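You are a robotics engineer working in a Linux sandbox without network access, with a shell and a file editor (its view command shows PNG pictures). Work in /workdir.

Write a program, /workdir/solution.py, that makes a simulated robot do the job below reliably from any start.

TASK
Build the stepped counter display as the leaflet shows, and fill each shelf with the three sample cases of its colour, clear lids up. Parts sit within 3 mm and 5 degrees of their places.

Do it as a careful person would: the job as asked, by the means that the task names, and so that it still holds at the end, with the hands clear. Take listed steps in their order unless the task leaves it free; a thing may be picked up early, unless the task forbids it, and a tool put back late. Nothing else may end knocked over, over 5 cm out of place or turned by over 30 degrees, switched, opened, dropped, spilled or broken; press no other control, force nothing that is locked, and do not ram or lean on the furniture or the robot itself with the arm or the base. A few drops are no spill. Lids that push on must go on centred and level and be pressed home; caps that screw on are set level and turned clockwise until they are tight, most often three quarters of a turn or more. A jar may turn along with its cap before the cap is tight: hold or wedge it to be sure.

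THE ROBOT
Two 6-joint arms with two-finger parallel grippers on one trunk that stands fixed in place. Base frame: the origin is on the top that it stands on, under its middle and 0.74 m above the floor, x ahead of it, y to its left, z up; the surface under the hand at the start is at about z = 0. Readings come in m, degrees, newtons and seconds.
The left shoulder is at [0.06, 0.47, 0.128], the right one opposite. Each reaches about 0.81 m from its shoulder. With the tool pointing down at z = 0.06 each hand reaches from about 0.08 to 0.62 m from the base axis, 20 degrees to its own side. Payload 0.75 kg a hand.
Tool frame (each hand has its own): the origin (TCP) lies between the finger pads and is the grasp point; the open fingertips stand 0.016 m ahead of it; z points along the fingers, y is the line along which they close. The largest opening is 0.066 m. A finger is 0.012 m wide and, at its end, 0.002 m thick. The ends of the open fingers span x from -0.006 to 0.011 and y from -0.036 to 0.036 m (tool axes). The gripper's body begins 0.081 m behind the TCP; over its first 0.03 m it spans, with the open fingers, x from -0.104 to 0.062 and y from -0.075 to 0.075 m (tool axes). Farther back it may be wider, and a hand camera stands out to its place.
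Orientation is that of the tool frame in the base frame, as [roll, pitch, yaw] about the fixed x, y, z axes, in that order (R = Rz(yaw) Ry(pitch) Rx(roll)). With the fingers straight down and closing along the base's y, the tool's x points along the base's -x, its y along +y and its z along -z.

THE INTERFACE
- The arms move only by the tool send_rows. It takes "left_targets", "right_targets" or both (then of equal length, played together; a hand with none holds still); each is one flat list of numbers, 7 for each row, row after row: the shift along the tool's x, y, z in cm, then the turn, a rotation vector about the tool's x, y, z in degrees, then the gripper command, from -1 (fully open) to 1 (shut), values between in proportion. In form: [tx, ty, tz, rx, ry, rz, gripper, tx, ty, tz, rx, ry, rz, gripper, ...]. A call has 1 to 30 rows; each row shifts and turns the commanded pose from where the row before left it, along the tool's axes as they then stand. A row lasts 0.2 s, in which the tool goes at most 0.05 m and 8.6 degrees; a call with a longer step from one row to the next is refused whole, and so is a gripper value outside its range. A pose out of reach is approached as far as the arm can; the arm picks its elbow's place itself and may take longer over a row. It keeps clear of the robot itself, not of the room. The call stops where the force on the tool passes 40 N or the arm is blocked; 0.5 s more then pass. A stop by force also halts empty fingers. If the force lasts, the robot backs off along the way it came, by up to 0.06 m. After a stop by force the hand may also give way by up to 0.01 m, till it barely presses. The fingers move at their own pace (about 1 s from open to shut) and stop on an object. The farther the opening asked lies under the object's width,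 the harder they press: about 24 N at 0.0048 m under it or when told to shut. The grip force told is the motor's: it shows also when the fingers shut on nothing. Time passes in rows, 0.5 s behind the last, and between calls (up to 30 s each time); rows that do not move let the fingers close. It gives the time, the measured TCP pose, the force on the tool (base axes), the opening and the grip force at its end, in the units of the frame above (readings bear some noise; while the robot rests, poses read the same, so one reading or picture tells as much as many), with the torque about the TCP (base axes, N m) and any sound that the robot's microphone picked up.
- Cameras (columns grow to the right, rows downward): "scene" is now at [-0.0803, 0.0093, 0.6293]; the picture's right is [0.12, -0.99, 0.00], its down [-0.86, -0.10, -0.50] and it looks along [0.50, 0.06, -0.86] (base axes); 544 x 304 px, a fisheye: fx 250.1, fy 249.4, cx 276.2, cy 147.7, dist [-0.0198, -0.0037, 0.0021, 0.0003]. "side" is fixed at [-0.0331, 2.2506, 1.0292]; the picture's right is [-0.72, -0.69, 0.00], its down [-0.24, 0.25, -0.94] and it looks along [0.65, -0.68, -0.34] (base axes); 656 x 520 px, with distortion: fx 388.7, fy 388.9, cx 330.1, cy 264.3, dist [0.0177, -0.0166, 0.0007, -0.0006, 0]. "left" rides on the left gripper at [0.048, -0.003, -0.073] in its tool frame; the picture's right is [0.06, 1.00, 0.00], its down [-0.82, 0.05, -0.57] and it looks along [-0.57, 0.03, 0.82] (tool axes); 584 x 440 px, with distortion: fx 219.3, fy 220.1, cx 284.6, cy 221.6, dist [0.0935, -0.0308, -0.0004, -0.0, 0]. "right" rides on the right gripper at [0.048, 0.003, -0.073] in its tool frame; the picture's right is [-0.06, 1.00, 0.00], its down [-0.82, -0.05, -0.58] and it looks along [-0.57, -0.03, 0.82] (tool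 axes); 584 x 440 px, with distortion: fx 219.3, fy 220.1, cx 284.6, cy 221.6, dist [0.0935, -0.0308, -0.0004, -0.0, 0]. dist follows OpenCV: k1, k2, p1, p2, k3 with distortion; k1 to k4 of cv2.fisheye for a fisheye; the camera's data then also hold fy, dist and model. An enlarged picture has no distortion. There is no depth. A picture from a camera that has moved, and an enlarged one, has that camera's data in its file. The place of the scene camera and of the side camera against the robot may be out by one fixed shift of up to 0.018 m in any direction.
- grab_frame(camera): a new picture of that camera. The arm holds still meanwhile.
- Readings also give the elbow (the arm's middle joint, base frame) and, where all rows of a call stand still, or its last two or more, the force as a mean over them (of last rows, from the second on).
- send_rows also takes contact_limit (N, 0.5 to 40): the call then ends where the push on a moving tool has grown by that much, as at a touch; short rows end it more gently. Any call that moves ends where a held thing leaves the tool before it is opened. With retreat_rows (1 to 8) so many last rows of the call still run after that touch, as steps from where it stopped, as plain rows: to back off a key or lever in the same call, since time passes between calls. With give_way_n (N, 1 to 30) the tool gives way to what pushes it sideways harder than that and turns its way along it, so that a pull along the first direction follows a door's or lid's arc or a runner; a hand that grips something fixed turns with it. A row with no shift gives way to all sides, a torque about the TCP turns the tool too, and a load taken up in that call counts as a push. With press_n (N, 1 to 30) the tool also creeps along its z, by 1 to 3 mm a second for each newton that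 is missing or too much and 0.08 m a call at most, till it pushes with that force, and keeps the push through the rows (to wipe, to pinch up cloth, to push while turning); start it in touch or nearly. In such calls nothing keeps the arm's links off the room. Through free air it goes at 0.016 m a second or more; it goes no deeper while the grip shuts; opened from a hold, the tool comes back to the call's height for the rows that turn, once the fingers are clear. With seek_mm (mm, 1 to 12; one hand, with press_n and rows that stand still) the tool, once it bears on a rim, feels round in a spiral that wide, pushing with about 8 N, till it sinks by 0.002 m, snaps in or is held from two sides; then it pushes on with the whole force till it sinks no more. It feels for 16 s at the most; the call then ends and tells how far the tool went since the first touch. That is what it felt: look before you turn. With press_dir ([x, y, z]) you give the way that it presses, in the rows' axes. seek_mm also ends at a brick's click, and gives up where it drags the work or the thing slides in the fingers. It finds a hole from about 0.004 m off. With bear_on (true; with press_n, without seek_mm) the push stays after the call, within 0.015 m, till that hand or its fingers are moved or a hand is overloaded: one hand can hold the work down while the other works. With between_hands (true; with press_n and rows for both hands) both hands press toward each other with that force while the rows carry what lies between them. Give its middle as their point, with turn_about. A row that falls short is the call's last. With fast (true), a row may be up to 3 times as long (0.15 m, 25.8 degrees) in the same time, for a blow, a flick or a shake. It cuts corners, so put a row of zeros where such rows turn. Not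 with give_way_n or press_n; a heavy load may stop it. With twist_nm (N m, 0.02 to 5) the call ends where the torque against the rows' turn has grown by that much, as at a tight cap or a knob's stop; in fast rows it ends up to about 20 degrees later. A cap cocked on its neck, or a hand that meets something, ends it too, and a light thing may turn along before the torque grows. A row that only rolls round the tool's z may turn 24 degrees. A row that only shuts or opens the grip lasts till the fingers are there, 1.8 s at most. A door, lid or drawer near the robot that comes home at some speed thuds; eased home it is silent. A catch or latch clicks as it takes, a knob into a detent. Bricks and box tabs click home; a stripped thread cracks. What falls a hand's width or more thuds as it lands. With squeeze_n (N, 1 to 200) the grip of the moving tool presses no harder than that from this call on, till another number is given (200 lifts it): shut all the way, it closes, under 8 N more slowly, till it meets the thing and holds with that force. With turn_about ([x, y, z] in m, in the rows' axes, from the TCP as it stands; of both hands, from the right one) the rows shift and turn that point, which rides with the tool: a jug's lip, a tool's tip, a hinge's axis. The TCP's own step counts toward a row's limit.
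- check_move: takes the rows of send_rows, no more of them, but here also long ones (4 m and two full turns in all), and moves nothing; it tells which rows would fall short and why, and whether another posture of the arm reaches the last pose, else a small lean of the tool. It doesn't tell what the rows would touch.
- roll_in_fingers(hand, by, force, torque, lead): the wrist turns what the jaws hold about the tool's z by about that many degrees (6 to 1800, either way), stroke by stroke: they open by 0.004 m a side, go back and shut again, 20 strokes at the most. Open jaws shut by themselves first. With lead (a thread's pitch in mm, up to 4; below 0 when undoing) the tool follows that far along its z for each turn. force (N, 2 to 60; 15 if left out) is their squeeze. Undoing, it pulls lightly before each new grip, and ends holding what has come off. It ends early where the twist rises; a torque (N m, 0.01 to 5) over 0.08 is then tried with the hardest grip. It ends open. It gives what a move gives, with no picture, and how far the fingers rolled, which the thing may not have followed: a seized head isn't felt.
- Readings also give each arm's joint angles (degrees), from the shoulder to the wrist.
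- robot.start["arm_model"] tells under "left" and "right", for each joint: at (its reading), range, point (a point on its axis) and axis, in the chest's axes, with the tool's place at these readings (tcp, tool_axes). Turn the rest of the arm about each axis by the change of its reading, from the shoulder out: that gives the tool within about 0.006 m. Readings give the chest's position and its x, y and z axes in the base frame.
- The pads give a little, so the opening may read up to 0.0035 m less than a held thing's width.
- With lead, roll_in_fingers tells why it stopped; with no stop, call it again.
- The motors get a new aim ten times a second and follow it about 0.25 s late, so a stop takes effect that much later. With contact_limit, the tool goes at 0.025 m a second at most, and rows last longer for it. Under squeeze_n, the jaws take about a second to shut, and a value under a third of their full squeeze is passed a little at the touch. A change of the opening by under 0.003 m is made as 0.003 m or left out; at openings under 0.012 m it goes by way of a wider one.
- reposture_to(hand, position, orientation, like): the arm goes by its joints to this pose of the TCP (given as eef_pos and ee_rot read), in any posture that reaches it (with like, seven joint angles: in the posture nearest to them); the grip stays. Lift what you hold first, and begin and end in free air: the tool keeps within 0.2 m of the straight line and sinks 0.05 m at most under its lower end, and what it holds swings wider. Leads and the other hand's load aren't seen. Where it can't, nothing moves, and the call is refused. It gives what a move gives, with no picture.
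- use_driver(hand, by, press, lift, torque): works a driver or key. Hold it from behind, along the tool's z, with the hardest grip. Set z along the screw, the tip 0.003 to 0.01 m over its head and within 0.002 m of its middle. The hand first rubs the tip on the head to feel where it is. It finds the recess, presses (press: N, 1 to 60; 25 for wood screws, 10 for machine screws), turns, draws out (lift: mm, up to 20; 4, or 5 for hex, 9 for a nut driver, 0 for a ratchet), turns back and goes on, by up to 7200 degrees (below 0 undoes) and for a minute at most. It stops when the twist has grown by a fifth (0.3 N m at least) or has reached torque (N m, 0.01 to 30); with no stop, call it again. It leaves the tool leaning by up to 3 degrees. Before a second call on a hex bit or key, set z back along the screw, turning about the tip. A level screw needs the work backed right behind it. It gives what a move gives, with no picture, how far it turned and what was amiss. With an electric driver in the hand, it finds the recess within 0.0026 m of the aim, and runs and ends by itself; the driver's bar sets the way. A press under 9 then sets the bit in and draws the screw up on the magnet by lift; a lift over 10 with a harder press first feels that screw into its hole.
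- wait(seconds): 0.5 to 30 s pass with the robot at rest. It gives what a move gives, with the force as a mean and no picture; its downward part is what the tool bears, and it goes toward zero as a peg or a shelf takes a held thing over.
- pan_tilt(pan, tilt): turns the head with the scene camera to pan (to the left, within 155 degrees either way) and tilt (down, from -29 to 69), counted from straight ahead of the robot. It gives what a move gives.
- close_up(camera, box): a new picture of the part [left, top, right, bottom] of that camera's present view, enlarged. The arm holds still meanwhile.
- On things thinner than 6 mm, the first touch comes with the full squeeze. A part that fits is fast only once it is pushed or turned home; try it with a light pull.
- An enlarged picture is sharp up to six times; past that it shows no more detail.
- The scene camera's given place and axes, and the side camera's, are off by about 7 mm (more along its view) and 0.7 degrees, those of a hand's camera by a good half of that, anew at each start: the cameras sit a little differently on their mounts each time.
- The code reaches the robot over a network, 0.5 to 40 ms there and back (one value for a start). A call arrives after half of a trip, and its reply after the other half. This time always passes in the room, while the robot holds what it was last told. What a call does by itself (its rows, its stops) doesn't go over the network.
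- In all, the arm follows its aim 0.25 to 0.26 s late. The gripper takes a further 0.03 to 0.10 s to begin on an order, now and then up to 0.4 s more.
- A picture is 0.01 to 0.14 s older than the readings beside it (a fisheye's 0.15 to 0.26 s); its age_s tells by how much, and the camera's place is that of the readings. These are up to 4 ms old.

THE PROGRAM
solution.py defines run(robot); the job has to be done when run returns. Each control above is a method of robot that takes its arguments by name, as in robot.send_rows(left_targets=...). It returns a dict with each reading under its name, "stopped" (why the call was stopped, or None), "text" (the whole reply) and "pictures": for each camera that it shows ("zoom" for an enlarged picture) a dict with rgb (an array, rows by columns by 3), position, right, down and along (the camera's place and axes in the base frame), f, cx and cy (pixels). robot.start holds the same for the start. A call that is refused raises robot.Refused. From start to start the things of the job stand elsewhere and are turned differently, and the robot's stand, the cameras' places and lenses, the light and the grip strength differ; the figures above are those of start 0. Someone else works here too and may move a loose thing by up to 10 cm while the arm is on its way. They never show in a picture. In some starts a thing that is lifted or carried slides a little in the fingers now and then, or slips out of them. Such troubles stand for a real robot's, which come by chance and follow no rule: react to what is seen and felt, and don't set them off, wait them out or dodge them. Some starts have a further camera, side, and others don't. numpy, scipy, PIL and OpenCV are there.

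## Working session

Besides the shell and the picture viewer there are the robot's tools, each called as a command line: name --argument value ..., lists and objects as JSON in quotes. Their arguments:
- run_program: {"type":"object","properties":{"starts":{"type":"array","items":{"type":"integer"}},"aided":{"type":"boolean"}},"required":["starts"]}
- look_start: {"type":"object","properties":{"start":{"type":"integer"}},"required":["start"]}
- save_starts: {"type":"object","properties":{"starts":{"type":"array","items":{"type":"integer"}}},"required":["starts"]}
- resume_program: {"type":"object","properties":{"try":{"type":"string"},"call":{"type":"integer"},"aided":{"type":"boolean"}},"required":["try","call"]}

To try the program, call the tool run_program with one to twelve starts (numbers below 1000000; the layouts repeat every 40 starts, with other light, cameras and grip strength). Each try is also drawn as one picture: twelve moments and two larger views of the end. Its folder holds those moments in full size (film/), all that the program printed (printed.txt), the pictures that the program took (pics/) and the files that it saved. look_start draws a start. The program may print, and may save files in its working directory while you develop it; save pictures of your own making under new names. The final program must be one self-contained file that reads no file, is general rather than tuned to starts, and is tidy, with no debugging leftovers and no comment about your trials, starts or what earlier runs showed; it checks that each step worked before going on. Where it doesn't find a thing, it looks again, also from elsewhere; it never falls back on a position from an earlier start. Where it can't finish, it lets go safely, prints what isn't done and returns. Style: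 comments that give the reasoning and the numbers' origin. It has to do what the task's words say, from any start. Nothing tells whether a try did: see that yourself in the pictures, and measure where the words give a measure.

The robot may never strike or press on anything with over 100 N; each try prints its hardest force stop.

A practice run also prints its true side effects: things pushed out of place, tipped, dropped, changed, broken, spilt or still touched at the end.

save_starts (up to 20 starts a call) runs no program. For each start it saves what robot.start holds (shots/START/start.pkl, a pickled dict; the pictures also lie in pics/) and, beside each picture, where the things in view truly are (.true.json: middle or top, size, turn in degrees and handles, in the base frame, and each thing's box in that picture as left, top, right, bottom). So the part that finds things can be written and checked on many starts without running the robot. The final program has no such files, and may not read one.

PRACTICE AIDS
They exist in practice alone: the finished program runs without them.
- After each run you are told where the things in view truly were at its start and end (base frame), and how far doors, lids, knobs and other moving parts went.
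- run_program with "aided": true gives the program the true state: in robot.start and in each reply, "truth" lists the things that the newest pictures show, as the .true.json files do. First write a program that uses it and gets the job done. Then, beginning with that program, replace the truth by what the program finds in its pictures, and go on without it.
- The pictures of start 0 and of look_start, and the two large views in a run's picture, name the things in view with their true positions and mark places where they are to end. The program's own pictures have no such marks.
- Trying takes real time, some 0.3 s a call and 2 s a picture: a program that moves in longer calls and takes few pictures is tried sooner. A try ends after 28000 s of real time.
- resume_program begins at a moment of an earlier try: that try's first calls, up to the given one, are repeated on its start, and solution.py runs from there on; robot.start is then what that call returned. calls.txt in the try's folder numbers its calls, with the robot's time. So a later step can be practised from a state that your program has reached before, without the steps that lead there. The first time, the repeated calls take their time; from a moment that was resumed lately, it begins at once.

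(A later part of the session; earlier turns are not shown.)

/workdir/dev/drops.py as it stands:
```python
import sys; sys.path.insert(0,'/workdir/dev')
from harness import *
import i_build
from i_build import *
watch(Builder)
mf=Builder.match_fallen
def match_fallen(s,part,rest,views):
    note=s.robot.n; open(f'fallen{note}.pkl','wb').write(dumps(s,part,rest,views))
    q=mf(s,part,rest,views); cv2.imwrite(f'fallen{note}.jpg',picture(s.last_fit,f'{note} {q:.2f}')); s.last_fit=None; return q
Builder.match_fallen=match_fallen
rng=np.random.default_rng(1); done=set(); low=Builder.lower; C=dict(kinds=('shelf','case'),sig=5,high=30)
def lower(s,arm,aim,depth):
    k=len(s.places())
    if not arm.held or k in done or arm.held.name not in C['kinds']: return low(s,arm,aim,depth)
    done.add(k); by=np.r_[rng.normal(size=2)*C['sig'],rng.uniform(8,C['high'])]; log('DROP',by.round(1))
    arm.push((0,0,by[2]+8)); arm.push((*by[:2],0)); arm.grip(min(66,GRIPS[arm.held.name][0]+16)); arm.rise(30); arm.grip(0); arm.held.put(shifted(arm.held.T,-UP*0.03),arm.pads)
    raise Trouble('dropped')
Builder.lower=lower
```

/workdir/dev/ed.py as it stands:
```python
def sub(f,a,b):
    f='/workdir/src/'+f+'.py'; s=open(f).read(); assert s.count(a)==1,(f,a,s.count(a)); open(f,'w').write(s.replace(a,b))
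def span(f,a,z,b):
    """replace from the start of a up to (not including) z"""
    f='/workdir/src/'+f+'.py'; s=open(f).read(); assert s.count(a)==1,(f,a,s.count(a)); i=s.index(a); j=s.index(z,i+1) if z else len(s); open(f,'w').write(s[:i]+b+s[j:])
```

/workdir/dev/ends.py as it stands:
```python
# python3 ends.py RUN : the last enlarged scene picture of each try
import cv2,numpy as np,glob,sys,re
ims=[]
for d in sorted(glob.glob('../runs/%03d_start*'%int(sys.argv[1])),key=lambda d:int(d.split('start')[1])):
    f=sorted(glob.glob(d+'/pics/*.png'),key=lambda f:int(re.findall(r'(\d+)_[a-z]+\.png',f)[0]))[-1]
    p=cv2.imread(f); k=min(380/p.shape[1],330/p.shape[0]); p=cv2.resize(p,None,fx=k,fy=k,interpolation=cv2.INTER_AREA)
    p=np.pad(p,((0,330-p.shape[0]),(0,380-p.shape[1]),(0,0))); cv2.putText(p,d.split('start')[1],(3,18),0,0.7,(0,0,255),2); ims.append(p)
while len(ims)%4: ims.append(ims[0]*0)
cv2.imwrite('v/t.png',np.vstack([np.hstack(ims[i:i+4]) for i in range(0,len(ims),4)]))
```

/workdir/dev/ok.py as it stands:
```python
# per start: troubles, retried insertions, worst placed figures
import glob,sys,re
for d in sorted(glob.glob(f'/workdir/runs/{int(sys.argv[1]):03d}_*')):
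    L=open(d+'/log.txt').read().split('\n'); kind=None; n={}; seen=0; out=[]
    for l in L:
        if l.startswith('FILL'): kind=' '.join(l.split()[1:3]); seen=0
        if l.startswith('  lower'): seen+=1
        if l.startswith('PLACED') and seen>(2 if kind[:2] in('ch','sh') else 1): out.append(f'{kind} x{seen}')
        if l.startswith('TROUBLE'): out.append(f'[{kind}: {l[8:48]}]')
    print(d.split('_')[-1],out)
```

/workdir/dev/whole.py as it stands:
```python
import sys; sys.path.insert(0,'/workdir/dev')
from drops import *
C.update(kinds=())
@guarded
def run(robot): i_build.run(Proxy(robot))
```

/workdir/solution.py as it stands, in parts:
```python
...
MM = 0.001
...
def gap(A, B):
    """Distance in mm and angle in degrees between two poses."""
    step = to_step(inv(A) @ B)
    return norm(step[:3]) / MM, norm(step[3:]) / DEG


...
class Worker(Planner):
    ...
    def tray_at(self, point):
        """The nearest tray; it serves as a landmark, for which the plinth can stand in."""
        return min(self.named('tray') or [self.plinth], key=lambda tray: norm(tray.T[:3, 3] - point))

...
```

```bash
cd /workdir/dev; sed -n 2236p ../solution.py; cat ../src/e_arm.py; sed -n 1,35p ../src/h_work.py
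```

```text
            under = min([self.plinth, self.tray_at(rest[:3, 3])], key=lambda thing: gap(thing.T, rest)[0] * MM - thing.shape.radius)
from b_chain import *
from d_shapes import *


# ------------------------------------------------------------------ an arm

OPEN = 66  # mm


class Trouble(Exception):
    """A step did not go as planned; the caller looks again and tries anew."""


class Lost(Trouble):
    def __init__(self, thing):
        super().__init__(f'the {thing.name} is not where it was')
        self.thing = thing


class BadHold(Trouble):
    """The held part has to be set down and taken anew."""


class Figure:
    """The solids of an arm, for telling what it hides and what it would touch."""

    def __init__(self, chain, parent=None):
        self.chain = chain
        self.hand = Body('hand', hand_shape(), parent=parent)
        self.fingers = [Body('finger', finger_shape(side), parent=self.hand) for side in (-1, 1)]
        self.links = [Body('upper arm', upper_arm_shape()), Body('forearm', forearm_shape())]
        self.gripper = [self.hand] + self.fingers
        self.bodies = self.gripper + self.links

    def follow(self, opening):
        """Sets fingers and links to go with the hand's pose."""
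        for finger, side in zip(self.fingers, (-1, 1)):
            finger.local = pose((0, side * opening / 2 * MM, 0))
        for link, T in zip(self.links, self.chain.links(self.chain.joints(self.hand.T))):
            link.local = T


class Bias:
    """By how much a hand's true pose is off from its reading: a shift and a turn about the TCP, in base axes.

    A few fixed causes explain it to about 1 mm and 0.3 degrees, and each look with the hand's camera tells of
    them: where the shoulder is as the scene camera has it, where the hand's camera is, and the joints' zeros.
    """
    SHOULDER = np.diag([10, 10, 5]) * MM
    SCATTER = spread(1.5, 0.4)

    def __init__(self, chain):
        self.chain, self.looks = chain, []
        self.causes, self.normal = np.zeros(14), np.eye(14)
        self.rest = 0  # what the last look found beyond these causes; it holds only near there

    def slopes(self, read):
        """The bias that each cause gives when it is of the usual size."""
        upper, fore, wrist, _ = self.chain.links(self.chain.joints(read))
        shifts = [*self.SHOULDER, *(2 * MM * read[:3, :3].T)]
        turns = [((1, 0, 0), upper, 0.5), ((0, 1, 0), upper, 0.5), (UP, upper, 1.5), (upper[:3, 1], upper, 0.8),
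                 (fore[:3, 1], fore, 0.8), (fore[:3, 2], wrist, 3), (wrist[:3, 1], wrist, 1.8), (wrist[:3, 2], wrist, 3)]
        return np.transpose([np.r_[shift, 0, 0, 0] for shift in shifts] + [
            np.r_[np.cross(axis, (read - link)[:3, 3]), axis] * degrees * DEG for axis, link, degrees in turns])

    def true(self, read):
        bias = from_step(self.slopes(read) @ self.causes + self.rest)
        return pose(read[:3, 3] + bias[:3, 3], bias[:3, :3] @ read[:3, :3])

    def read(self, true):
        read = true
        for _ in range(3):
            read = read @ inv(self.true(read)) @ true
        return read

    def learn(self, read, true):
        """Takes in a look. One that does not agree with the others gets little weight."""
        bias = to_step(pose((true - read)[:3, 3], true[:3, :3] @ read[:3, :3].T))
        self.looks.append(np.c_[self.slopes(read), bias] / self.SCATTER[:, None])
        looks, trust = np.array(self.looks), np.ones(len(self.looks))
        for _ in range(4):
            sums = np.einsum('n,nij,nik->jk', trust, looks, looks)
            self.normal = np.eye(14) + sums[:-1, :-1]
            self.causes = np.linalg.solve(self.normal, sums[:-1, -1])
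            trust = 1 / (1 + (norm(looks @ np.r_[self.causes, -1]) / 3) ** 4)
        self.rest = bias - self.slopes(read) @ self.causes

    def doubt(self, read):
        """The spread of the hand's pose, in its own axes, before it has looked from there."""
        slopes = np.kron(np.eye(2), read[:3, :3].T) @ self.slopes(read)
        return np.linalg.cholesky(slopes @ np.linalg.solve(self.normal, slopes.T) + np.diag(spread(3, 1) ** 2))


class Arm:
    """Moves a hand to true poses.

    Three poses differ: the command, the reading (which trails the command, as the joints are soft) and
    the true pose (which is off from the reading by a bias that the hand's camera measures).
    """

    def __init__(self, robot, name):
        self.robot, self.name = robot, name
        self.side = 1 if name == 'left' else -1
        self.motors, self.chain = Chain(self.side), Chain(self.side)  # for commands and readings; for true poses
        self.bias = Bias(self.motors)
        self.reading = Body('reading')
        self.figure, self.ghost = Figure(self.chain, self.reading), Figure(self.chain)
        self.hand = self.figure.hand
        self.parking = pose((0.33, 0.5 if name == 'left' else -0.42, 0.27), DOWN)  # beside the work, short of the wall
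        self.parked = Figure(self.chain, Body('parking', local=self.parking))
        self.parked.follow(OPEN)
        self.pads = Body('pads', local=pose(TIP), parent=self.hand)  # a held thing rides on these
        self.held = self.width = self.origin = None  # a held thing, its width, where it was taken and off what
        self.asked = OPEN
        self.note(robot.start)
        self.command = self.reading.T
        self.lens = robot.start['pictures'][name]
        self.lens_pose = inv(self.reading.T) @ camera_pose(self.lens)
        self.mount = Body('camera mount', local=pose(self.lens_pose[:3, 3]), parent=self.hand)
        self.white = None

    def note(self, reply):
        turn = Rotation.from_euler('xyz', reply[self.name + '_ee_rot'], degrees=True).as_matrix()
        self.reading.local = pose(reply[self.name + '_eef_pos'], turn)
        self.hand.put(self.bias.true(self.reading.T), self.reading)
        self.opening = reply[self.name + '_gripper_width'] / MM
        self.figure.follow(self.opening)

    @property
    def at_work(self):
        return gap(self.hand.T, self.parking)[0] > 40

    def remember_bias(self):
        self.bias.learn(self.reading.T, self.hand.T)
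        self.chain.shoulder = self.motors.shoulder + Bias.SHOULDER @ self.bias.causes[:3]

    def joints_for(self, T):
        """What the joints read when the hand is truly at T."""
        return self.motors.joints(self.bias.read(T))

    def slack(self, T):
        return self.motors.slack(self.motors.joints(T @ inv(self.bias.true(T)) @ T))

    def lag(self, q, way=0):
        """By how much the joints stand past their aim: gravity pulls them on, friction holds them back on their way."""
        elbow_out = norm((self.motors.links(q)[1][:3, 3] - self.motors.shoulder)[:2])
        sag = np.array([0, 0.62 + 3.1 * elbow_out, 0.4, 0, 0.2, 0])
        friction = np.array([0.15, 0.45 + 1.6 * elbow_out, 0.4, 0.2, 0.2, 0.1])
        return sag - friction * np.tanh(np.asarray(way) / 0.3)

    def follow(self, poses, lead=0, step_mm=25):
        """Takes the hand through these true poses without feedback. lead: degrees to add against a load."""
        q, stops = self.motors.joints(self.reading.T), []
        for T in poses:
            onward = self.joints_for(T)
            if np.abs(onward - q).max() > 0.1:
                stops += [stop - self.lag(stop, onward - q) + lead for stop in (q, onward)]
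            q = onward
        self.swing(stops or [q - self.lag(q)], step_mm)

    def rise(self, by):
        """Lifts the hand by so many mm, at first straight up."""
        T = self.hand.T
        self.follow([shifted(T, UP * 0.4 * by * MM), self.chain.raised(T, T[2, 3] + by * MM)], step_mm=7)

    def descend(self, T):
        """From well above T, first comes over it and then goes straight down."""
        if self.hand.T[2, 3] - T[2, 3] > 0.015:
            self.follow([self.chain.raised(T, self.hand.T[2, 3] - 0.003), T], step_mm=10)

    def relax(self):
        """Takes away any push, so that the hand does not spring aside when it lets go."""
        self.follow([])

    def reposture(self, T):
        """Moves by the joints, after which the command is known exactly. If that is refused, the reading stands in."""
        angles = Rotation.from_matrix(T[:3, :3]).as_euler('xyz', degrees=True)
        self.command = self.reading.T
        with suppress(self.robot.Refused):
            self.note(self.robot.reposture_to(hand=self.name, position=T[:3, 3].tolist(), orientation=angles.tolist()))
            self.command = T

    def play(self, poses, step_mm=45, step_degrees=8):
        """Commands these poses, one a row; a longer step than given is split."""
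        grip = float(np.clip(1 - 2 * self.asked / OPEN, -1, 1))
        rows, places = [], []
        for T in poses:
            way, start = to_step(inv(self.command) @ T), self.command
            count = int(max(np.divide(gap(start, T), (step_mm, step_degrees)))) + 1
            for k in range(count):
                onward = start @ from_step(way * (k + 1) / count)
                step, self.command = to_step(inv(self.command) @ onward), onward
                rows.append([*(step[:3] * 100), *(step[3:] / DEG), grip])
                places.append(onward[:3, 3])
        for first in range(0, len(rows), 30):
            reply = self.robot.send_rows(**{self.name + '_targets': np.ravel(rows[first:first + 30]).tolist()})
            self.note(reply)
            # A row that falls short ends the call, too.
            why = reply['stopped'] or ('out of reach' in reply['text'] and 'a pose is out of reach')
            if why:
                if self.held and 'left the tool' in why:
                    # The arm follows its aim 0.25 s late, so the part fell about a row and a half back along the way.
                    row = norm(places - self.reading.T[:3, 3]).argmin()
                    self.held.put(shifted(self.held.T, 0.75 * (places[max(row - 2, 0)] - places[row])), self.pads)
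                self.reposture(self.reading.T)
                raise Trouble(f'the {self.name} arm stopped: {why}')

    def line(self, T, step_mm=10):
        """Moves the command straight to T."""
        self.play([T], step_mm, 4)

    def push(self, by, step_mm=10):
        """Shifts the command by so many mm."""
        self.line(shifted(self.command, np.array(by) * MM), step_mm)

    def swing(self, stops, step_mm=25):
        """Moves the command by the joints through these postures."""
        poses, q = [], self.motors.joints(self.command)
        for stop in np.clip(stops, *Chain.RANGE):
            poses += [self.motors.tool(between) for between in self.motors.between(q, stop, step_mm, 6)]
            q = stop
        self.play(poses)

    def grip(self, opening):
        self.asked = opening
        self.play([self.command])

    def feels(self, width):
        """Whether the shut fingers hold something that wide; their pads give by a millimetre or more."""
        return max(width - 4.5, width / 3) < self.opening < width + 2.5

    def correct(self, body, goal, near_degrees):
        """One correction of the command toward the goal for a body that rides on the hand.

        Turns shake the joints, so there is none while the angle is good enough.
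        """
        at = body.T[:3, 3]
        by = 0.75 * (goal[:3, 3] - at)
        askew = gap(body.T, goal)[1] > near_degrees
        turn = Rotation.from_matrix(goal[:3, :3] @ body.T[:3, :3].T) ** (0.85 * askew)
        lever = self.hand.T[:3, 3] - at
        self.line(pose(self.command[:3, 3] + by + turn.apply(lever) - lever, turn.as_matrix() @ self.command[:3, :3]))

    def steer(self, goal, near_mm=1.0, near_degrees=1.0, tries=8, body=None, upright=0.5):
        """Corrects till the hand, or a body on it, is at the goal, and tells whether it got there.

        A miss in height counts less (upright), as the shoulder's friction is the greatest.
        """
        body = body or self.hand
        for _ in range(tries):
            log('  steer', show(inv(goal) @ body.T))
            if norm((goal[:3, 3] - body.T[:3, 3]) * (1, 1, upright)) < near_mm * MM and gap(body.T, goal)[1] < near_degrees:
                return True
            self.correct(body, goal, near_degrees)
        return False

    def room(self, T, opening, obstacles, enough, load=None):
        """The clearance (mm) of the arm with its hand at T. load: a held shape and its pose in the hand."""
        self.ghost.hand.local = T
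        self.ghost.follow(opening)
        carried = [Body('load', *load, parent=self.ghost.hand)] if load else []
        return clearance(self.ghost.bodies + carried, obstacles, enough * MM) / MM
from g_plan import *


# ------------------------------------------------------------------ looking with the hands, taking and moving

DEPTHS = {'cheek': RIDGE - BOARD, 'shelf': 10, 'case': 6, 'header': 20 + TONGUE}  # mm from first touch to home


class Worker(Planner):
    def wake(self):
        for arm in self.arms:
            arm.reposture(shifted(arm.reading.T, UP * max(0.01, 0.24 - arm.reading.T[2, 3])))
            arm.follow([arm.parking])
        for arm in self.arms:
            self.find_fingers(arm)

    def travel(self, arm, goal):
        for mover, T in ((self.other(arm), self.other(arm).parking), (arm, goal)):
            if mover is arm or mover.at_work:
                way = self.route(mover, T)
                mover.bias.rest = 0
                mover.follow(way, step_mm=30)

    def park(self):
        for arm in self.arms:
            if arm.at_work:
                self.travel(arm, arm.parking)

    def tray_at(self, point):
        """The nearest tray; it serves as a landmark, for which the plinth can stand in."""
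        return min(self.named('tray') or [self.plinth], key=lambda tray: norm(tray.T[:3, 3] - point))

    def sight_in(self, arm, attempt):
        """A hand's first look is at the many parts on a tray, as its bias may be as much as 3 cm."""
        tray = self.tray_at(arm.parking[:3, 3])
```

```bash
cd /workdir/dev; cat > e4.py <<'EOF'
from ed import *
sub('i_build','''            under = min([self.plinth, self.tray_at(rest[:3, 3])], key=lambda thing: gap(thing.T, rest)[0] * MM - thing.shape.radius)
''','''            under = min([self.plinth, self.tray_at(rest[:3, 3])],
                        key=lambda thing: gap(thing.T, rest)[0] * MM - thing.shape.radius)
''')
EOF
python3 e4.py; python3 build.py; cp ../solution.py /tmp/solution_069.py
```

```text
never read: ['run']
undefined: set()
2420 lines; longer than 130: []
```

run_program --starts '[120,121,122,123,124,125,126,127,128,129,130,131]'

```text
start 120: the program ran to its end; ended at 1309 s after 1263 calls; force stops 0; side effects: none; picture: runs/069_start120/film.png
truly, at the start (base frame, m): display plinth middle [0.52, 0.017, 0.011], turned 100.0 degrees; stepped cheek middle [0.53, 0.187, 0.055], turned 90.0 degrees; stepped cheek middle [0.53, 0.235, 0.055], turned 90.0 degrees; display shelf middle [0.562, -0.266, 0.009], turned 102.0 degrees; sample case middle [0.53, 0.345, 0.013], turned 83.0 degrees; sample case middle [0.605, 0.285, 0.013], turned 83.0 degrees; sample case middle [0.364, 0.391, 0.009], turned 147.0 degrees; display shelf middle [0.49, -0.282, 0.009], turned 102.0 degrees; sample case middle [0.605, 0.405, 0.013], turned 93.0 degrees; sample case middle [0.427, 0.28, 0.013], turned -6.0 degrees; sample case middle [0.53, 0.285, 0.013], turned 98.0 degrees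; display shelf middle [0.635, -0.251, 0.009], turned 102.0 degrees; sample case middle [0.469, 0.39, 0.013], turned 44.0 degrees; sample case middle [0.552, 0.422, 0.013], turned 163.0 degrees; sample case middle [0.605, 0.345, 0.013], turned 88.0 degrees; header sign middle [0.429, -0.294, 0.042], turned 102.0 degrees
truly, at the end (base frame, m): display plinth middle [0.461, 0.016, 0.011], turned -150.0 degrees; stepped cheek middle [0.538, 0.059, 0.06], turned -150.0 degrees; stepped cheek middle [0.384, -0.027, 0.06], turned -151.0 degrees; display shelf middle [0.432, 0.068, 0.038], turned -151.0 degrees; sample case middle [0.48, 0.094, 0.046], turned 120.0 degrees; sample case middle [0.433, 0.068, 0.046], turned 29.0 degrees; sample case middle [0.386, 0.041, 0.046], turned 119.0 degrees; display shelf middle [0.458, 0.023, 0.06], turned -151.0 degrees; sample case middle [0.41, -0.004, 0.068], turned 30.0 degrees; sample case middle [0.505, 0.048, 0.068], turned 29.0 degrees; sample case middle [0.458, 0.023, 0.068], turned 120.0 degrees; display shelf middle [0.483, -0.022, 0.082], turned -150.0 degrees; sample case middle [0.53, 0.004, 0.09], turned 120.0 degrees; sample case middle [0.436, -0.049, 0.09], turned -151.0 degrees; sample case middle [0.483, -0.022, 0.09], turned 119.0 degrees; header sign middle [0.499, -0.051, 0.119], turned -151.0 degrees
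Trying again: the right arm stopped: a pose is out of reach
Trying again: the right arm stopped: a pose is out of reach
Trying again: the right arm stopped: a pose is out of reach
Trying again: the right arm stopped: a pose is out of reach
The display is built and filled.

start 121: the program ran to its end; ended at 1015 s after 941 calls; force stops 0; side effects: none; picture: runs/069_start121/film.png
truly, at the start (base frame, m): display plinth middle [0.498, -0.008, 0.011], turned 84.0 degrees; stepped cheek middle [0.48, 0.187, 0.055], turned 90.0 degrees; stepped cheek middle [0.48, 0.235, 0.055], turned 90.0 degrees; display shelf middle [0.508, -0.296, 0.009], turned 80.0 degrees; sample case middle [0.48, 0.345, 0.013], turned 83.0 degrees; sample case middle [0.555, 0.285, 0.013], turned 83.0 degrees; sample case middle [0.384, 0.284, 0.013], turned -45.0 degrees; display shelf middle [0.435, -0.283, 0.009], turned 80.0 degrees; sample case middle [0.563, 0.419, 0.013], turned -130.0 degrees; sample case middle [0.31, 0.346, 0.009], turned 131.0 degrees; sample case middle [0.48, 0.285, 0.013], turned 98.0 degrees; display shelf middle [0.581, -0.31, 0.009], turned 80.0 degrees; sample case middle [0.405, 0.345, 0.013], turned 98.0 degrees; sample case middle [0.423, 0.418, 0.013], turned -31.0 degrees; sample case middle [0.555, 0.345, 0.013], turned 88.0 degrees; header sign middle [0.374, -0.272, 0.042], turned 80.0 degrees
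truly, at the end (base frame, m): display plinth middle [0.422, -0.004, 0.011], turned -151.0 degrees; stepped cheek middle [0.499, 0.038, 0.06], turned -151.0 degrees; stepped cheek middle [0.346, -0.048, 0.06], turned -151.0 degrees; display shelf middle [0.394, 0.047, 0.038], turned 29.0 degrees; sample case middle [0.442, 0.074, 0.046], turned 119.0 degrees; sample case middle [0.394, 0.047, 0.046], turned 119.0 degrees; sample case middle [0.347, 0.021, 0.046], turned 29.0 degrees; display shelf middle [0.419, 0.003, 0.06], turned -151.0 degrees; sample case middle [0.467, 0.029, 0.068], turned -61.0 degrees; sample case middle [0.419, 0.003, 0.068], turned -150.0 degrees; sample case middle [0.372, -0.024, 0.068], turned 120.0 degrees; display shelf middle [0.444, -0.044, 0.082], turned -151.0 degrees; sample case middle [0.397, -0.07, 0.09], turned 119.0 degrees; sample case middle [0.491, -0.017, 0.09], turned 30.0 degrees; sample case middle [0.444, -0.044, 0.09], turned 121.0 degrees; header sign middle [0.461, -0.071, 0.119], turned -151.0 degrees
The display is built and filled.

start 122: the program ran to its end; ended at 1123 s after 981 calls; force stops 0; side effects: none; picture: runs/069_start122/film.png
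truly, at the start (base frame, m): display plinth middle [0.552, -0.061, 0.011], turned -161.0 degrees; stepped cheek middle [0.53, 0.137, 0.055], turned 90.0 degrees; stepped cheek middle [0.53, 0.185, 0.055], turned 90.0 degrees; display shelf middle [0.567, -0.347, 0.009], turned 97.0 degrees; sample case middle [0.53, 0.295, 0.013], turned 83.0 degrees; sample case middle [0.535, 0.234, 0.013], turned 42.0 degrees; sample case middle [0.455, 0.355, 0.013], turned 83.0 degrees; display shelf middle [0.493, -0.356, 0.009], turned 97.0 degrees; sample case middle [0.605, 0.355, 0.013], turned 93.0 degrees; sample case middle [0.455, 0.235, 0.013], turned 93.0 degrees; sample case middle [0.362, 0.331, 0.009], turned -20.0 degrees; display shelf middle [0.64, -0.338, 0.009], turned 97.0 degrees; sample case middle [0.455, 0.295, 0.013], turned 98.0 degrees; sample case middle [0.53, 0.355, 0.013], turned 88.0 degrees; sample case middle [0.619, 0.223, 0.013], turned -93.0 degrees; header sign middle [0.432, -0.364, 0.042], turned 97.0 degrees
truly, at the end (base frame, m): display plinth middle [0.42, -0.031, 0.011], turned 20.0 degrees; stepped cheek middle [0.337, -0.062, 0.06], turned -160.0 degrees; stepped cheek middle [0.503, -0.001, 0.06], turned -160.0 degrees; display shelf middle [0.4, 0.025, 0.038], turned 20.0 degrees; sample case middle [0.349, 0.006, 0.046], turned 110.0 degrees; sample case middle [0.4, 0.024, 0.046], turned 110.0 degrees; sample case middle [0.45, 0.043, 0.046], turned 110.0 degrees; display shelf middle [0.417, -0.025, 0.06], turned 20.0 degrees; sample case middle [0.468, -0.006, 0.068], turned 110.0 degrees; sample case middle [0.367, -0.044, 0.068], turned -160.0 degrees; sample case middle [0.417, -0.024, 0.068], turned -70.0 degrees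; display shelf middle [0.435, -0.074, 0.082], turned 20.0 degrees; sample case middle [0.385, -0.092, 0.09], turned 110.0 degrees; sample case middle [0.486, -0.056, 0.09], turned 111.0 degrees; sample case middle [0.436, -0.074, 0.09], turned -160.0 degrees; header sign middle [0.446, -0.104, 0.119], turned 20.0 degrees
The display is built and filled.

start 123: the program ran to its end; ended at 981 s after 915 calls; force stops 0; side effects: none; picture: runs/069_start123/film.png
truly, at the start (base frame, m): display plinth middle [0.513, -0.043, 0.011], turned 87.0 degrees; stepped cheek middle [0.53, 0.137, 0.055], turned 90.0 degrees; stepped cheek middle [0.53, 0.185, 0.055], turned 90.0 degrees; display shelf middle [0.546, -0.344, 0.009], turned 98.0 degrees; sample case middle [0.521, 0.317, 0.013], turned -127.0 degrees; sample case middle [0.605, 0.235, 0.013], turned 83.0 degrees; sample case middle [0.455, 0.355, 0.013], turned 83.0 degrees; display shelf middle [0.473, -0.353, 0.009], turned 98.0 degrees; sample case middle [0.586, 0.345, 0.013], turned 88.0 degrees; sample case middle [0.455, 0.235, 0.013], turned 93.0 degrees; sample case middle [0.53, 0.235, 0.013], turned 98.0 degrees; display shelf middle [0.619, -0.334, 0.009], turned 98.0 degrees; sample case middle [0.455, 0.295, 0.013], turned 98.0 degrees; sample case middle [0.361, 0.233, 0.009], turned 82.0 degrees; sample case middle [0.605, 0.295, 0.013], turned 88.0 degrees; header sign middle [0.411, -0.362, 0.042], turned 98.0 degrees
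truly, at the end (base frame, m): display plinth middle [0.452, -0.044, 0.011], turned -140.0 degrees; stepped cheek middle [0.52, 0.012, 0.06], turned -140.0 degrees; stepped cheek middle [0.385, -0.101, 0.06], turned -140.0 degrees; display shelf middle [0.414, 0.001, 0.038], turned 40.0 degrees; sample case middle [0.374, -0.034, 0.046], turned -50.0 degrees; sample case middle [0.415, 0.001, 0.046], turned 40.0 degrees; sample case middle [0.456, 0.035, 0.046], turned 130.0 degrees; display shelf middle [0.448, -0.039, 0.06], turned 40.0 degrees; sample case middle [0.489, -0.005, 0.068], turned 130.0 degrees; sample case middle [0.407, -0.074, 0.068], turned 130.0 degrees; sample case middle [0.448, -0.039, 0.068], turned 130.0 degrees; display shelf middle [0.482, -0.078, 0.082], turned 40.0 degrees; sample case middle [0.441, -0.113, 0.09], turned 130.0 degrees; sample case middle [0.482, -0.079, 0.09], turned 40.0 degrees; sample case middle [0.524, -0.044, 0.09], turned 130.0 degrees; header sign middle [0.503, -0.103, 0.119], turned 40.0 degrees
The display is built and filled.

start 124: the program ran to its end; ended at 1635 s after 1656 calls; force stops 0; side effects: none; picture: runs/069_start124/film.png
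truly, at the start (base frame, m): display plinth middle [0.559, -0.041, 0.011], turned -7.0 degrees; stepped cheek middle [0.53, 0.137, 0.055], turned 90.0 degrees; stepped cheek middle [0.53, 0.185, 0.055], turned 90.0 degrees; display shelf middle [0.552, -0.333, 0.009], turned 74.0 degrees; sample case middle [0.53, 0.295, 0.013], turned 83.0 degrees; sample case middle [0.605, 0.235, 0.013], turned 83.0 degrees; sample case middle [0.536, 0.225, 0.013], turned 154.0 degrees; display shelf middle [0.481, -0.313, 0.009], turned 74.0 degrees; sample case middle [0.605, 0.355, 0.013], turned 93.0 degrees; sample case middle [0.363, 0.314, 0.009], turned -1.0 degrees; sample case middle [0.363, 0.252, 0.009], turned -86.0 degrees; display shelf middle [0.623, -0.354, 0.009], turned 74.0 degrees; sample case middle [0.43, 0.294, 0.013], turned 101.0 degrees; sample case middle [0.438, 0.373, 0.013], turned -7.0 degrees; sample case middle [0.605, 0.295, 0.013], turned 88.0 degrees; header sign middle [0.421, -0.296, 0.042], turned 74.0 degrees
truly, at the end (base frame, m): display plinth middle [0.446, -0.042, 0.011], turned -150.0 degrees; stepped cheek middle [0.37, -0.087, 0.06], turned -150.0 degrees; stepped cheek middle [0.523, 0.002, 0.06], turned -150.0 degrees; display shelf middle [0.416, 0.009, 0.038], turned 30.0 degrees; sample case middle [0.371, -0.018, 0.046], turned 120.0 degrees; sample case middle [0.463, 0.036, 0.046], turned 30.0 degrees; sample case middle [0.416, 0.009, 0.046], turned -151.0 degrees; display shelf middle [0.442, -0.036, 0.06], turned 30.0 degrees; sample case middle [0.396, -0.063, 0.068], turned 120.0 degrees; sample case middle [0.443, -0.035, 0.068], turned -60.0 degrees; sample case middle [0.49, -0.009, 0.068], turned 30.0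 degrees; display shelf middle [0.469, -0.081, 0.082], turned 30.0 degrees; sample case middle [0.517, -0.054, 0.09], turned -149.0 degrees; sample case middle [0.423, -0.108, 0.09], turned 30.0 degrees; sample case middle [0.469, -0.081, 0.09], turned 120.0 degrees; header sign middle [0.484, -0.109, 0.119], turned -150.0 degrees
Trying again: the cheek has turned too far in the fingers
The display is built and filled.

start 125: the program ran to its end; ended at 1067 s after 953 calls; force stops 0; side effects: none; picture: runs/069_start125/film.png
truly, at the start (base frame, m): display plinth middle [0.618, 0.015, 0.011], turned -83.0 degrees; stepped cheek middle [0.53, 0.187, 0.055], turned 90.0 degrees; stepped cheek middle [0.53, 0.235, 0.055], turned 90.0 degrees; display shelf middle [0.526, -0.262, 0.009], turned 90.0 degrees; sample case middle [0.367, 0.315, 0.009], turned 11.0 degrees; sample case middle [0.51, 0.327, 0.013], turned -99.0 degrees; sample case middle [0.455, 0.405, 0.013], turned 83.0 degrees; display shelf middle [0.452, -0.261, 0.009], turned 90.0 degrees; sample case middle [0.605, 0.405, 0.013], turned 93.0 degrees; sample case middle [0.455, 0.285, 0.013], turned 93.0 degrees; sample case middle [0.36, 0.394, 0.009], turned -61.0 degrees; display shelf middle [0.6, -0.262, 0.009], turned 90.0 degrees; sample case middle [0.455, 0.345, 0.013], turned 98.0 degrees; sample case middle [0.515, 0.385, 0.013], turned 165.0 degrees; sample case middle [0.586, 0.349, 0.013], turned 159.0 degrees; header sign middle [0.39, -0.261, 0.042], turned 90.0 degrees
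truly, at the end (base frame, m): display plinth middle [0.439, 0.018, 0.011], turned 71.0 degrees; stepped cheek middle [0.411, -0.066, 0.06], turned -109.0 degrees; stepped cheek middle [0.468, 0.101, 0.06], turned -109.0 degrees; display shelf middle [0.383, 0.037, 0.038], turned -109.0 degrees; sample case middle [0.366, -0.013, 0.046], turned -19.0 degrees; sample case middle [0.383, 0.037, 0.046], turned 71.0 degrees; sample case middle [0.4, 0.088, 0.046], turned -18.0 degrees; display shelf middle [0.432, 0.021, 0.06], turned -108.0 degrees; sample case middle [0.449, 0.072, 0.068], turned -18.0 degrees; sample case middle [0.415, -0.03, 0.068], turned 162.0 degrees; sample case middle [0.431, 0.021, 0.068], turned 72.0 degrees; display shelf middle [0.481, 0.003, 0.082], turned 72.0 degrees; sample case middle [0.464, -0.048, 0.09], turned -18.0 degrees; sample case middle [0.498, 0.055, 0.09], turned -109.0 degrees; sample case middle [0.481, 0.004, 0.09], turned -108.0 degrees; header sign middle [0.513, -0.006, 0.119], turned 71.0 degrees
The display is built and filled.

start 126: the program ran to its end; ended at 1088 s after 968 calls; force stops 0; side effects: none; picture: runs/069_start126/film.png
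truly, at the start (base frame, m): display plinth middle [0.523, -0.034, 0.011], turned -90.0 degrees; stepped cheek middle [0.539, 0.135, 0.055], turned 89.0 degrees; stepped cheek middle [0.54, 0.183, 0.055], turned 89.0 degrees; display shelf middle [0.576, -0.333, 0.009], turned 93.0 degrees; sample case middle [0.542, 0.293, 0.013], turned 82.0 degrees; sample case middle [0.616, 0.232, 0.013], turned 82.0 degrees; sample case middle [0.457, 0.349, 0.013], turned 96.0 degrees; display shelf middle [0.502, -0.338, 0.009], turned 93.0 degrees; sample case middle [0.618, 0.352, 0.013], turned 92.0 degrees; sample case middle [0.466, 0.235, 0.013], turned 92.0 degrees; sample case middle [0.362, 0.289, 0.009], turned -158.0 degrees; display shelf middle [0.65, -0.329, 0.009], turned 93.0 degrees; sample case middle [0.604, 0.295, 0.013], turned 107.0 degrees; sample case middle [0.522, 0.371, 0.013], turned 14.0 degrees; sample case middle [0.525, 0.225, 0.013], turned -127.0 degrees; header sign middle [0.441, -0.341, 0.042], turned 93.0 degrees
truly, at the end (base frame, m): display plinth middle [0.426, -0.032, 0.011], turned 30.0 degrees; stepped cheek middle [0.35, -0.076, 0.06], turned -150.0 degrees; stepped cheek middle [0.502, 0.011, 0.06], turned -150.0 degrees; display shelf middle [0.396, 0.019, 0.038], turned -150.0 degrees; sample case middle [0.35, -0.008, 0.046], turned 120.0 degrees; sample case middle [0.397, 0.019, 0.046], turned 30.0 degrees; sample case middle [0.444, 0.046, 0.046], turned 120.0 degrees; display shelf middle [0.422, -0.026, 0.06], turned 30.0 degrees; sample case middle [0.47, 0.0, 0.068], turned 120.0 degrees; sample case middle [0.376, -0.053, 0.068], turned 120.0 degrees; sample case middle [0.423, -0.026, 0.068], turned -60.0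 degrees; display shelf middle [0.448, -0.071, 0.082], turned 30.0 degrees; sample case middle [0.401, -0.098, 0.09], turned 120.0 degrees; sample case middle [0.496, -0.044, 0.09], turned 30.0 degrees; sample case middle [0.449, -0.071, 0.09], turned 120.0 degrees; header sign middle [0.465, -0.099, 0.119], turned 30.0 degrees
The display is built and filled.

start 127: the program ran to its end; ended at 1150 s after 1012 calls; force stops 0; side effects: none; picture: runs/069_start127/film.png
truly, at the start (base frame, m): display plinth middle [0.573, -0.025, 0.011], turned 9.0 degrees; stepped cheek middle [0.53, 0.187, 0.055], turned 90.0 degrees; stepped cheek middle [0.53, 0.235, 0.055], turned 90.0 degrees; display shelf middle [0.578, -0.296, 0.009], turned 98.0 degrees; sample case middle [0.439, 0.274, 0.013], turned 63.0 degrees; sample case middle [0.593, 0.427, 0.013], turned 70.0 degrees; sample case middle [0.428, 0.374, 0.013], turned 139.0 degrees; display shelf middle [0.504, -0.307, 0.009], turned 98.0 degrees; sample case middle [0.362, 0.387, 0.009], turned 31.0 degrees; sample case middle [0.361, 0.281, 0.009], turned -97.0 degrees; sample case middle [0.582, 0.302, 0.013], turned -87.0 degrees; display shelf middle [0.651, -0.285, 0.009], turned 98.0 degrees; sample case middle [0.512, 0.356, 0.013], turned -88.0 degrees; sample case middle [0.53, 0.405, 0.013], turned 88.0 degrees; sample case middle [0.611, 0.359, 0.013], turned -67.0 degrees; header sign middle [0.443, -0.316, 0.042], turned 98.0 degrees
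truly, at the end (base frame, m): display plinth middle [0.454, -0.009, 0.011], turned -120.0 degrees; stepped cheek middle [0.41, -0.085, 0.06], turned -120.0 degrees; stepped cheek middle [0.498, 0.068, 0.06], turned -120.0 degrees; display shelf middle [0.403, 0.02, 0.038], turned 60.0 degrees; sample case middle [0.403, 0.021, 0.046], turned 150.0 degrees; sample case middle [0.376, -0.027, 0.046], turned 150.0 degrees; sample case middle [0.43, 0.067, 0.046], turned -120.0 degrees; display shelf middle [0.448, -0.005, 0.06], turned 60.0 degrees; sample case middle [0.475, 0.041, 0.068], turned 150.0 degrees; sample case middle [0.448, -0.005, 0.068], turned -120.0 degrees; sample case middle [0.421, -0.053, 0.068], turned -30.0 degrees; display shelf middle [0.492, -0.031, 0.082], turned 60.0 degrees; sample case middle [0.465, -0.078, 0.09], turned -30.0 degrees; sample case middle [0.519, 0.015, 0.09], turned 150.0 degrees; sample case middle [0.492, -0.031, 0.09], turned -30.0 degrees; header sign middle [0.522, -0.047, 0.119], turned 60.0 degrees
Trying again: the shelf is not where it was
The display is built and filled.

start 128: the program ran to its end; ended at 1063 s after 975 calls; force stops 0; side effects: none; picture: runs/069_start128/film.png
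truly, at the start (base frame, m): display plinth middle [0.604, 0.009, 0.011], turned -74.0 degrees; stepped cheek middle [0.53, 0.187, 0.055], turned 90.0 degrees; stepped cheek middle [0.53, 0.235, 0.055], turned 90.0 degrees; display shelf middle [0.534, -0.279, 0.009], turned 98.0 degrees; sample case middle [0.36, 0.414, 0.009], turned 157.0 degrees; sample case middle [0.605, 0.285, 0.013], turned 83.0 degrees; sample case middle [0.455, 0.405, 0.013], turned 83.0 degrees; display shelf middle [0.46, -0.29, 0.009], turned 98.0 degrees; sample case middle [0.527, 0.388, 0.013], turned -152.0 degrees; sample case middle [0.455, 0.285, 0.013], turned 93.0 degrees; sample case middle [0.53, 0.285, 0.013], turned 98.0 degrees; display shelf middle [0.607, -0.268, 0.009], turned 98.0 degrees; sample case middle [0.455, 0.345, 0.013], turned 98.0 degrees; sample case middle [0.365, 0.324, 0.009], turned 39.0 degrees; sample case middle [0.605, 0.345, 0.013], turned 88.0 degrees; header sign middle [0.399, -0.299, 0.042], turned 98.0 degrees
truly, at the end (base frame, m): display plinth middle [0.492, 0.001, 0.011], turned 42.0 degrees; stepped cheek middle [0.558, 0.059, 0.06], turned -138.0 degrees; stepped cheek middle [0.427, -0.058, 0.06], turned -138.0 degrees; display shelf middle [0.453, 0.045, 0.038], turned 42.0 degrees; sample case middle [0.493, 0.08, 0.046], turned 132.0 degrees; sample case middle [0.453, 0.044, 0.046], turned 42.0 degrees; sample case middle [0.413, 0.008, 0.046], turned 132.0 degrees; display shelf middle [0.488, 0.006, 0.06], turned -138.0 degrees; sample case middle [0.448, -0.03, 0.068], turned -138.0 degrees; sample case middle [0.529, 0.042, 0.068], turned 132.0 degrees; sample case middle [0.488, 0.006, 0.068], turned 132.0 degrees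; display shelf middle [0.522, -0.033, 0.082], turned 42.0 degrees; sample case middle [0.562, 0.003, 0.09], turned 131.0 degrees; sample case middle [0.482, -0.069, 0.09], turned 42.0 degrees; sample case middle [0.523, -0.033, 0.09], turned 132.0 degrees; header sign middle [0.543, -0.057, 0.119], turned 42.0 degrees
The display is built and filled.

start 129: the program ran to its end; ended at 1155 s after 1077 calls; force stops 0; side effects: none; picture: runs/069_start129/film.png
truly, at the start (base frame, m): display plinth middle [0.502, -0.047, 0.011], turned 108.0 degrees; stepped cheek middle [0.532, 0.149, 0.055], turned 90.0 degrees; stepped cheek middle [0.532, 0.197, 0.055], turned 90.0 degrees; display shelf middle [0.54, -0.365, 0.009], turned 97.0 degrees; sample case middle [0.533, 0.307, 0.013], turned 83.0 degrees; sample case middle [0.423, 0.299, 0.013], turned 99.0 degrees; sample case middle [0.558, 0.247, 0.013], turned -155.0 degrees; display shelf middle [0.467, -0.375, 0.009], turned 97.0 degrees; sample case middle [0.608, 0.367, 0.013], turned 93.0 degrees; sample case middle [0.417, 0.242, 0.013], turned 168.0 degrees; sample case middle [0.496, 0.255, 0.013], turned -81.0 degrees; display shelf middle [0.614, -0.356, 0.009], turned 97.0 degrees; sample case middle [0.362, 0.332, 0.009], turned -81.0 degrees; sample case middle [0.557, 0.369, 0.013], turned 87.0 degrees; sample case middle [0.608, 0.307, 0.013], turned 88.0 degrees; header sign middle [0.406, -0.383, 0.042], turned 97.0 degrees
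truly, at the end (base frame, m): display plinth middle [0.444, -0.025, 0.011], turned -149.0 degrees; stepped cheek middle [0.369, -0.071, 0.06], turned -149.0 degrees; stepped cheek middle [0.519, 0.02, 0.06], turned -149.0 degrees; display shelf middle [0.413, 0.026, 0.038], turned 31.0 degrees; sample case middle [0.368, -0.003, 0.046], turned 122.0 degrees; sample case middle [0.46, 0.053, 0.046], turned -148.0 degrees; sample case middle [0.414, 0.025, 0.046], turned -148.0 degrees; display shelf middle [0.441, -0.019, 0.06], turned 31.0 degrees; sample case middle [0.488, 0.008, 0.068], turned 31.0 degrees; sample case middle [0.441, -0.02, 0.068], turned 121.0 degrees; sample case middle [0.395, -0.047, 0.068], turned -59.0 degrees; display shelf middle [0.468, -0.064, 0.082], turned -149.0 degrees; sample case middle [0.468, -0.064, 0.09], turned -149.0 degrees; sample case middle [0.421, -0.092, 0.09], turned 121.0 degrees; sample case middle [0.514, -0.036, 0.09], turned 121.0 degrees; header sign middle [0.484, -0.091, 0.119], turned -149.0 degrees
Trying again: the plinth is not where it was
Trying again: the header is not where it was
The display is built and filled.

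start 130: the program ran to its end; ended at 1423 s after 1366 calls; force stops 0; side effects: none; picture: runs/069_start130/film.png
truly, at the start (base frame, m): display plinth middle [0.522, 0.014, 0.011], turned 94.0 degrees; stepped cheek middle [0.53, 0.187, 0.055], turned 90.0 degrees; stepped cheek middle [0.53, 0.235, 0.055], turned 90.0 degrees; display shelf middle [0.547, -0.284, 0.009], turned 77.0 degrees; sample case middle [0.489, 0.335, 0.013], turned -175.0 degrees; sample case middle [0.569, 0.278, 0.013], turned 104.0 degrees; sample case middle [0.432, 0.414, 0.013], turned 13.0 degrees; display shelf middle [0.475, -0.268, 0.009], turned 77.0 degrees; sample case middle [0.605, 0.405, 0.013], turned 93.0 degrees; sample case middle [0.369, 0.278, 0.009], turned -88.0 degrees; sample case middle [0.426, 0.284, 0.013], turned 112.0 degrees; display shelf middle [0.62, -0.3, 0.009], turned 77.0 degrees; sample case middle [0.365, 0.388, 0.009], turned -65.0 degrees; sample case middle [0.516, 0.427, 0.013], turned -130.0 degrees; sample case middle [0.605, 0.345, 0.013], turned 88.0 degrees; header sign middle [0.415, -0.255, 0.042], turned 77.0 degrees
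truly, at the end (base frame, m): display plinth middle [0.478, 0.004, 0.011], turned -130.0 degrees; stepped cheek middle [0.535, 0.072, 0.06], turned -130.0 degrees; stepped cheek middle [0.422, -0.063, 0.06], turned -130.0 degrees; display shelf middle [0.433, 0.042, 0.038], turned 50.0 degrees; sample case middle [0.468, 0.083, 0.046], turned -130.0 degrees; sample case middle [0.432, 0.043, 0.046], turned 140.0 degrees; sample case middle [0.398, 0.001, 0.046], turned 50.0 degrees; display shelf middle [0.473, 0.009, 0.06], turned -130.0 degrees; sample case middle [0.507, 0.051, 0.068], turned 140.0 degrees; sample case middle [0.473, 0.01, 0.068], turned -130.0 degrees; sample case middle [0.438, -0.032, 0.068], turned -131.0 degrees; display shelf middle [0.513, -0.024, 0.082], turned 50.0 degrees; sample case middle [0.479, -0.065, 0.09], turned -130.0 degrees; sample case middle [0.547, 0.017, 0.09], turned 140.0 degrees; sample case middle [0.513, -0.023, 0.09], turned 141.0 degrees; header sign middle [0.538, -0.044, 0.119], turned 50.0 degrees
Trying again: the right arm stopped: a pose is out of reach
Trying again: the right arm stopped: a pose is out of reach
Trying again: the right arm stopped: a pose is out of reach
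Trying again: the right arm stopped: a pose is out of reach
The display is built and filled.

start 131: the program ran to its end; ended at 1010 s after 945 calls; force stops 0; side effects: none; picture: runs/069_start131/film.png
truly, at the start (base frame, m): display plinth middle [0.502, -0.019, 0.011], turned 81.0 degrees; stepped cheek middle [0.53, 0.187, 0.055], turned 90.0 degrees; stepped cheek middle [0.53, 0.235, 0.055], turned 90.0 degrees; display shelf middle [0.551, -0.315, 0.009], turned 100.0 degrees; sample case middle [0.53, 0.345, 0.013], turned 83.0 degrees; sample case middle [0.605, 0.285, 0.013], turned 83.0 degrees; sample case middle [0.439, 0.368, 0.013], turned -87.0 degrees; display shelf middle [0.478, -0.328, 0.009], turned 100.0 degrees; sample case middle [0.605, 0.405, 0.013], turned 93.0 degrees; sample case middle [0.362, 0.35, 0.009], turned 148.0 degrees; sample case middle [0.456, 0.276, 0.013], turned 119.0 degrees; display shelf middle [0.623, -0.302, 0.009], turned 100.0 degrees; sample case middle [0.361, 0.286, 0.009], turned 72.0 degrees; sample case middle [0.53, 0.405, 0.013], turned 88.0 degrees; sample case middle [0.605, 0.345, 0.013], turned 88.0 degrees; header sign middle [0.417, -0.339, 0.042], turned 100.0 degrees
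truly, at the end (base frame, m): display plinth middle [0.492, 0.001, 0.011], turned -138.0 degrees; stepped cheek middle [0.427, -0.058, 0.06], turned -138.0 degrees; stepped cheek middle [0.559, 0.059, 0.06], turned -138.0 degrees; display shelf middle [0.453, 0.045, 0.038], turned 41.0 degrees; sample case middle [0.413, 0.01, 0.046], turned 132.0 degrees; sample case middle [0.453, 0.045, 0.046], turned 132.0 degrees; sample case middle [0.494, 0.081, 0.046], turned -48.0 degrees; display shelf middle [0.488, 0.006, 0.06], turned 42.0 degrees; sample case middle [0.528, 0.042, 0.068], turned 131.0 degrees; sample case middle [0.488, 0.006, 0.068], turned 42.0 degrees; sample case middle [0.448, -0.03, 0.068], turned -138.0 degrees; display shelf middle [0.522, -0.033, 0.082], turned 42.0 degrees; sample case middle [0.523, -0.033, 0.09], turned 132.0 degrees; sample case middle [0.562, 0.002, 0.09], turned 131.0 degrees; sample case middle [0.482, -0.07, 0.09], turned 132.0 degrees; header sign middle [0.544, -0.057, 0.119], turned 42.0 degrees
The display is built and filled.
```

```bash
cd /workdir/dev; cp /tmp/solution_069.py /workdir/solution_safe_069.txt; python3 ends.py 69; python3 ok.py 069; grep -n -i "reach" ../runs/069_start120/calls.txt | cut -c1-300 | head; head -3 ../runs/069_start120/calls.txt | cut -c1-300; cp whole.py ../solution.py
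```

```text
1 0.8 s reposture_to
2 4.0 s send_rows
3 4.8 s reposture_toTraceback (most recent call last):
  File "/workdir/dev/ok.py", line 4, in <module>
    L=open(d+'/log.txt').read().split('\n'); kind=None; n={}; seen=0; out=[]
      ~~~~^^^^^^^^^^^^^^
FileNotFoundError: [Errno 2] No such file or directory: '/workdir/runs/069_start120/log.txt'
```

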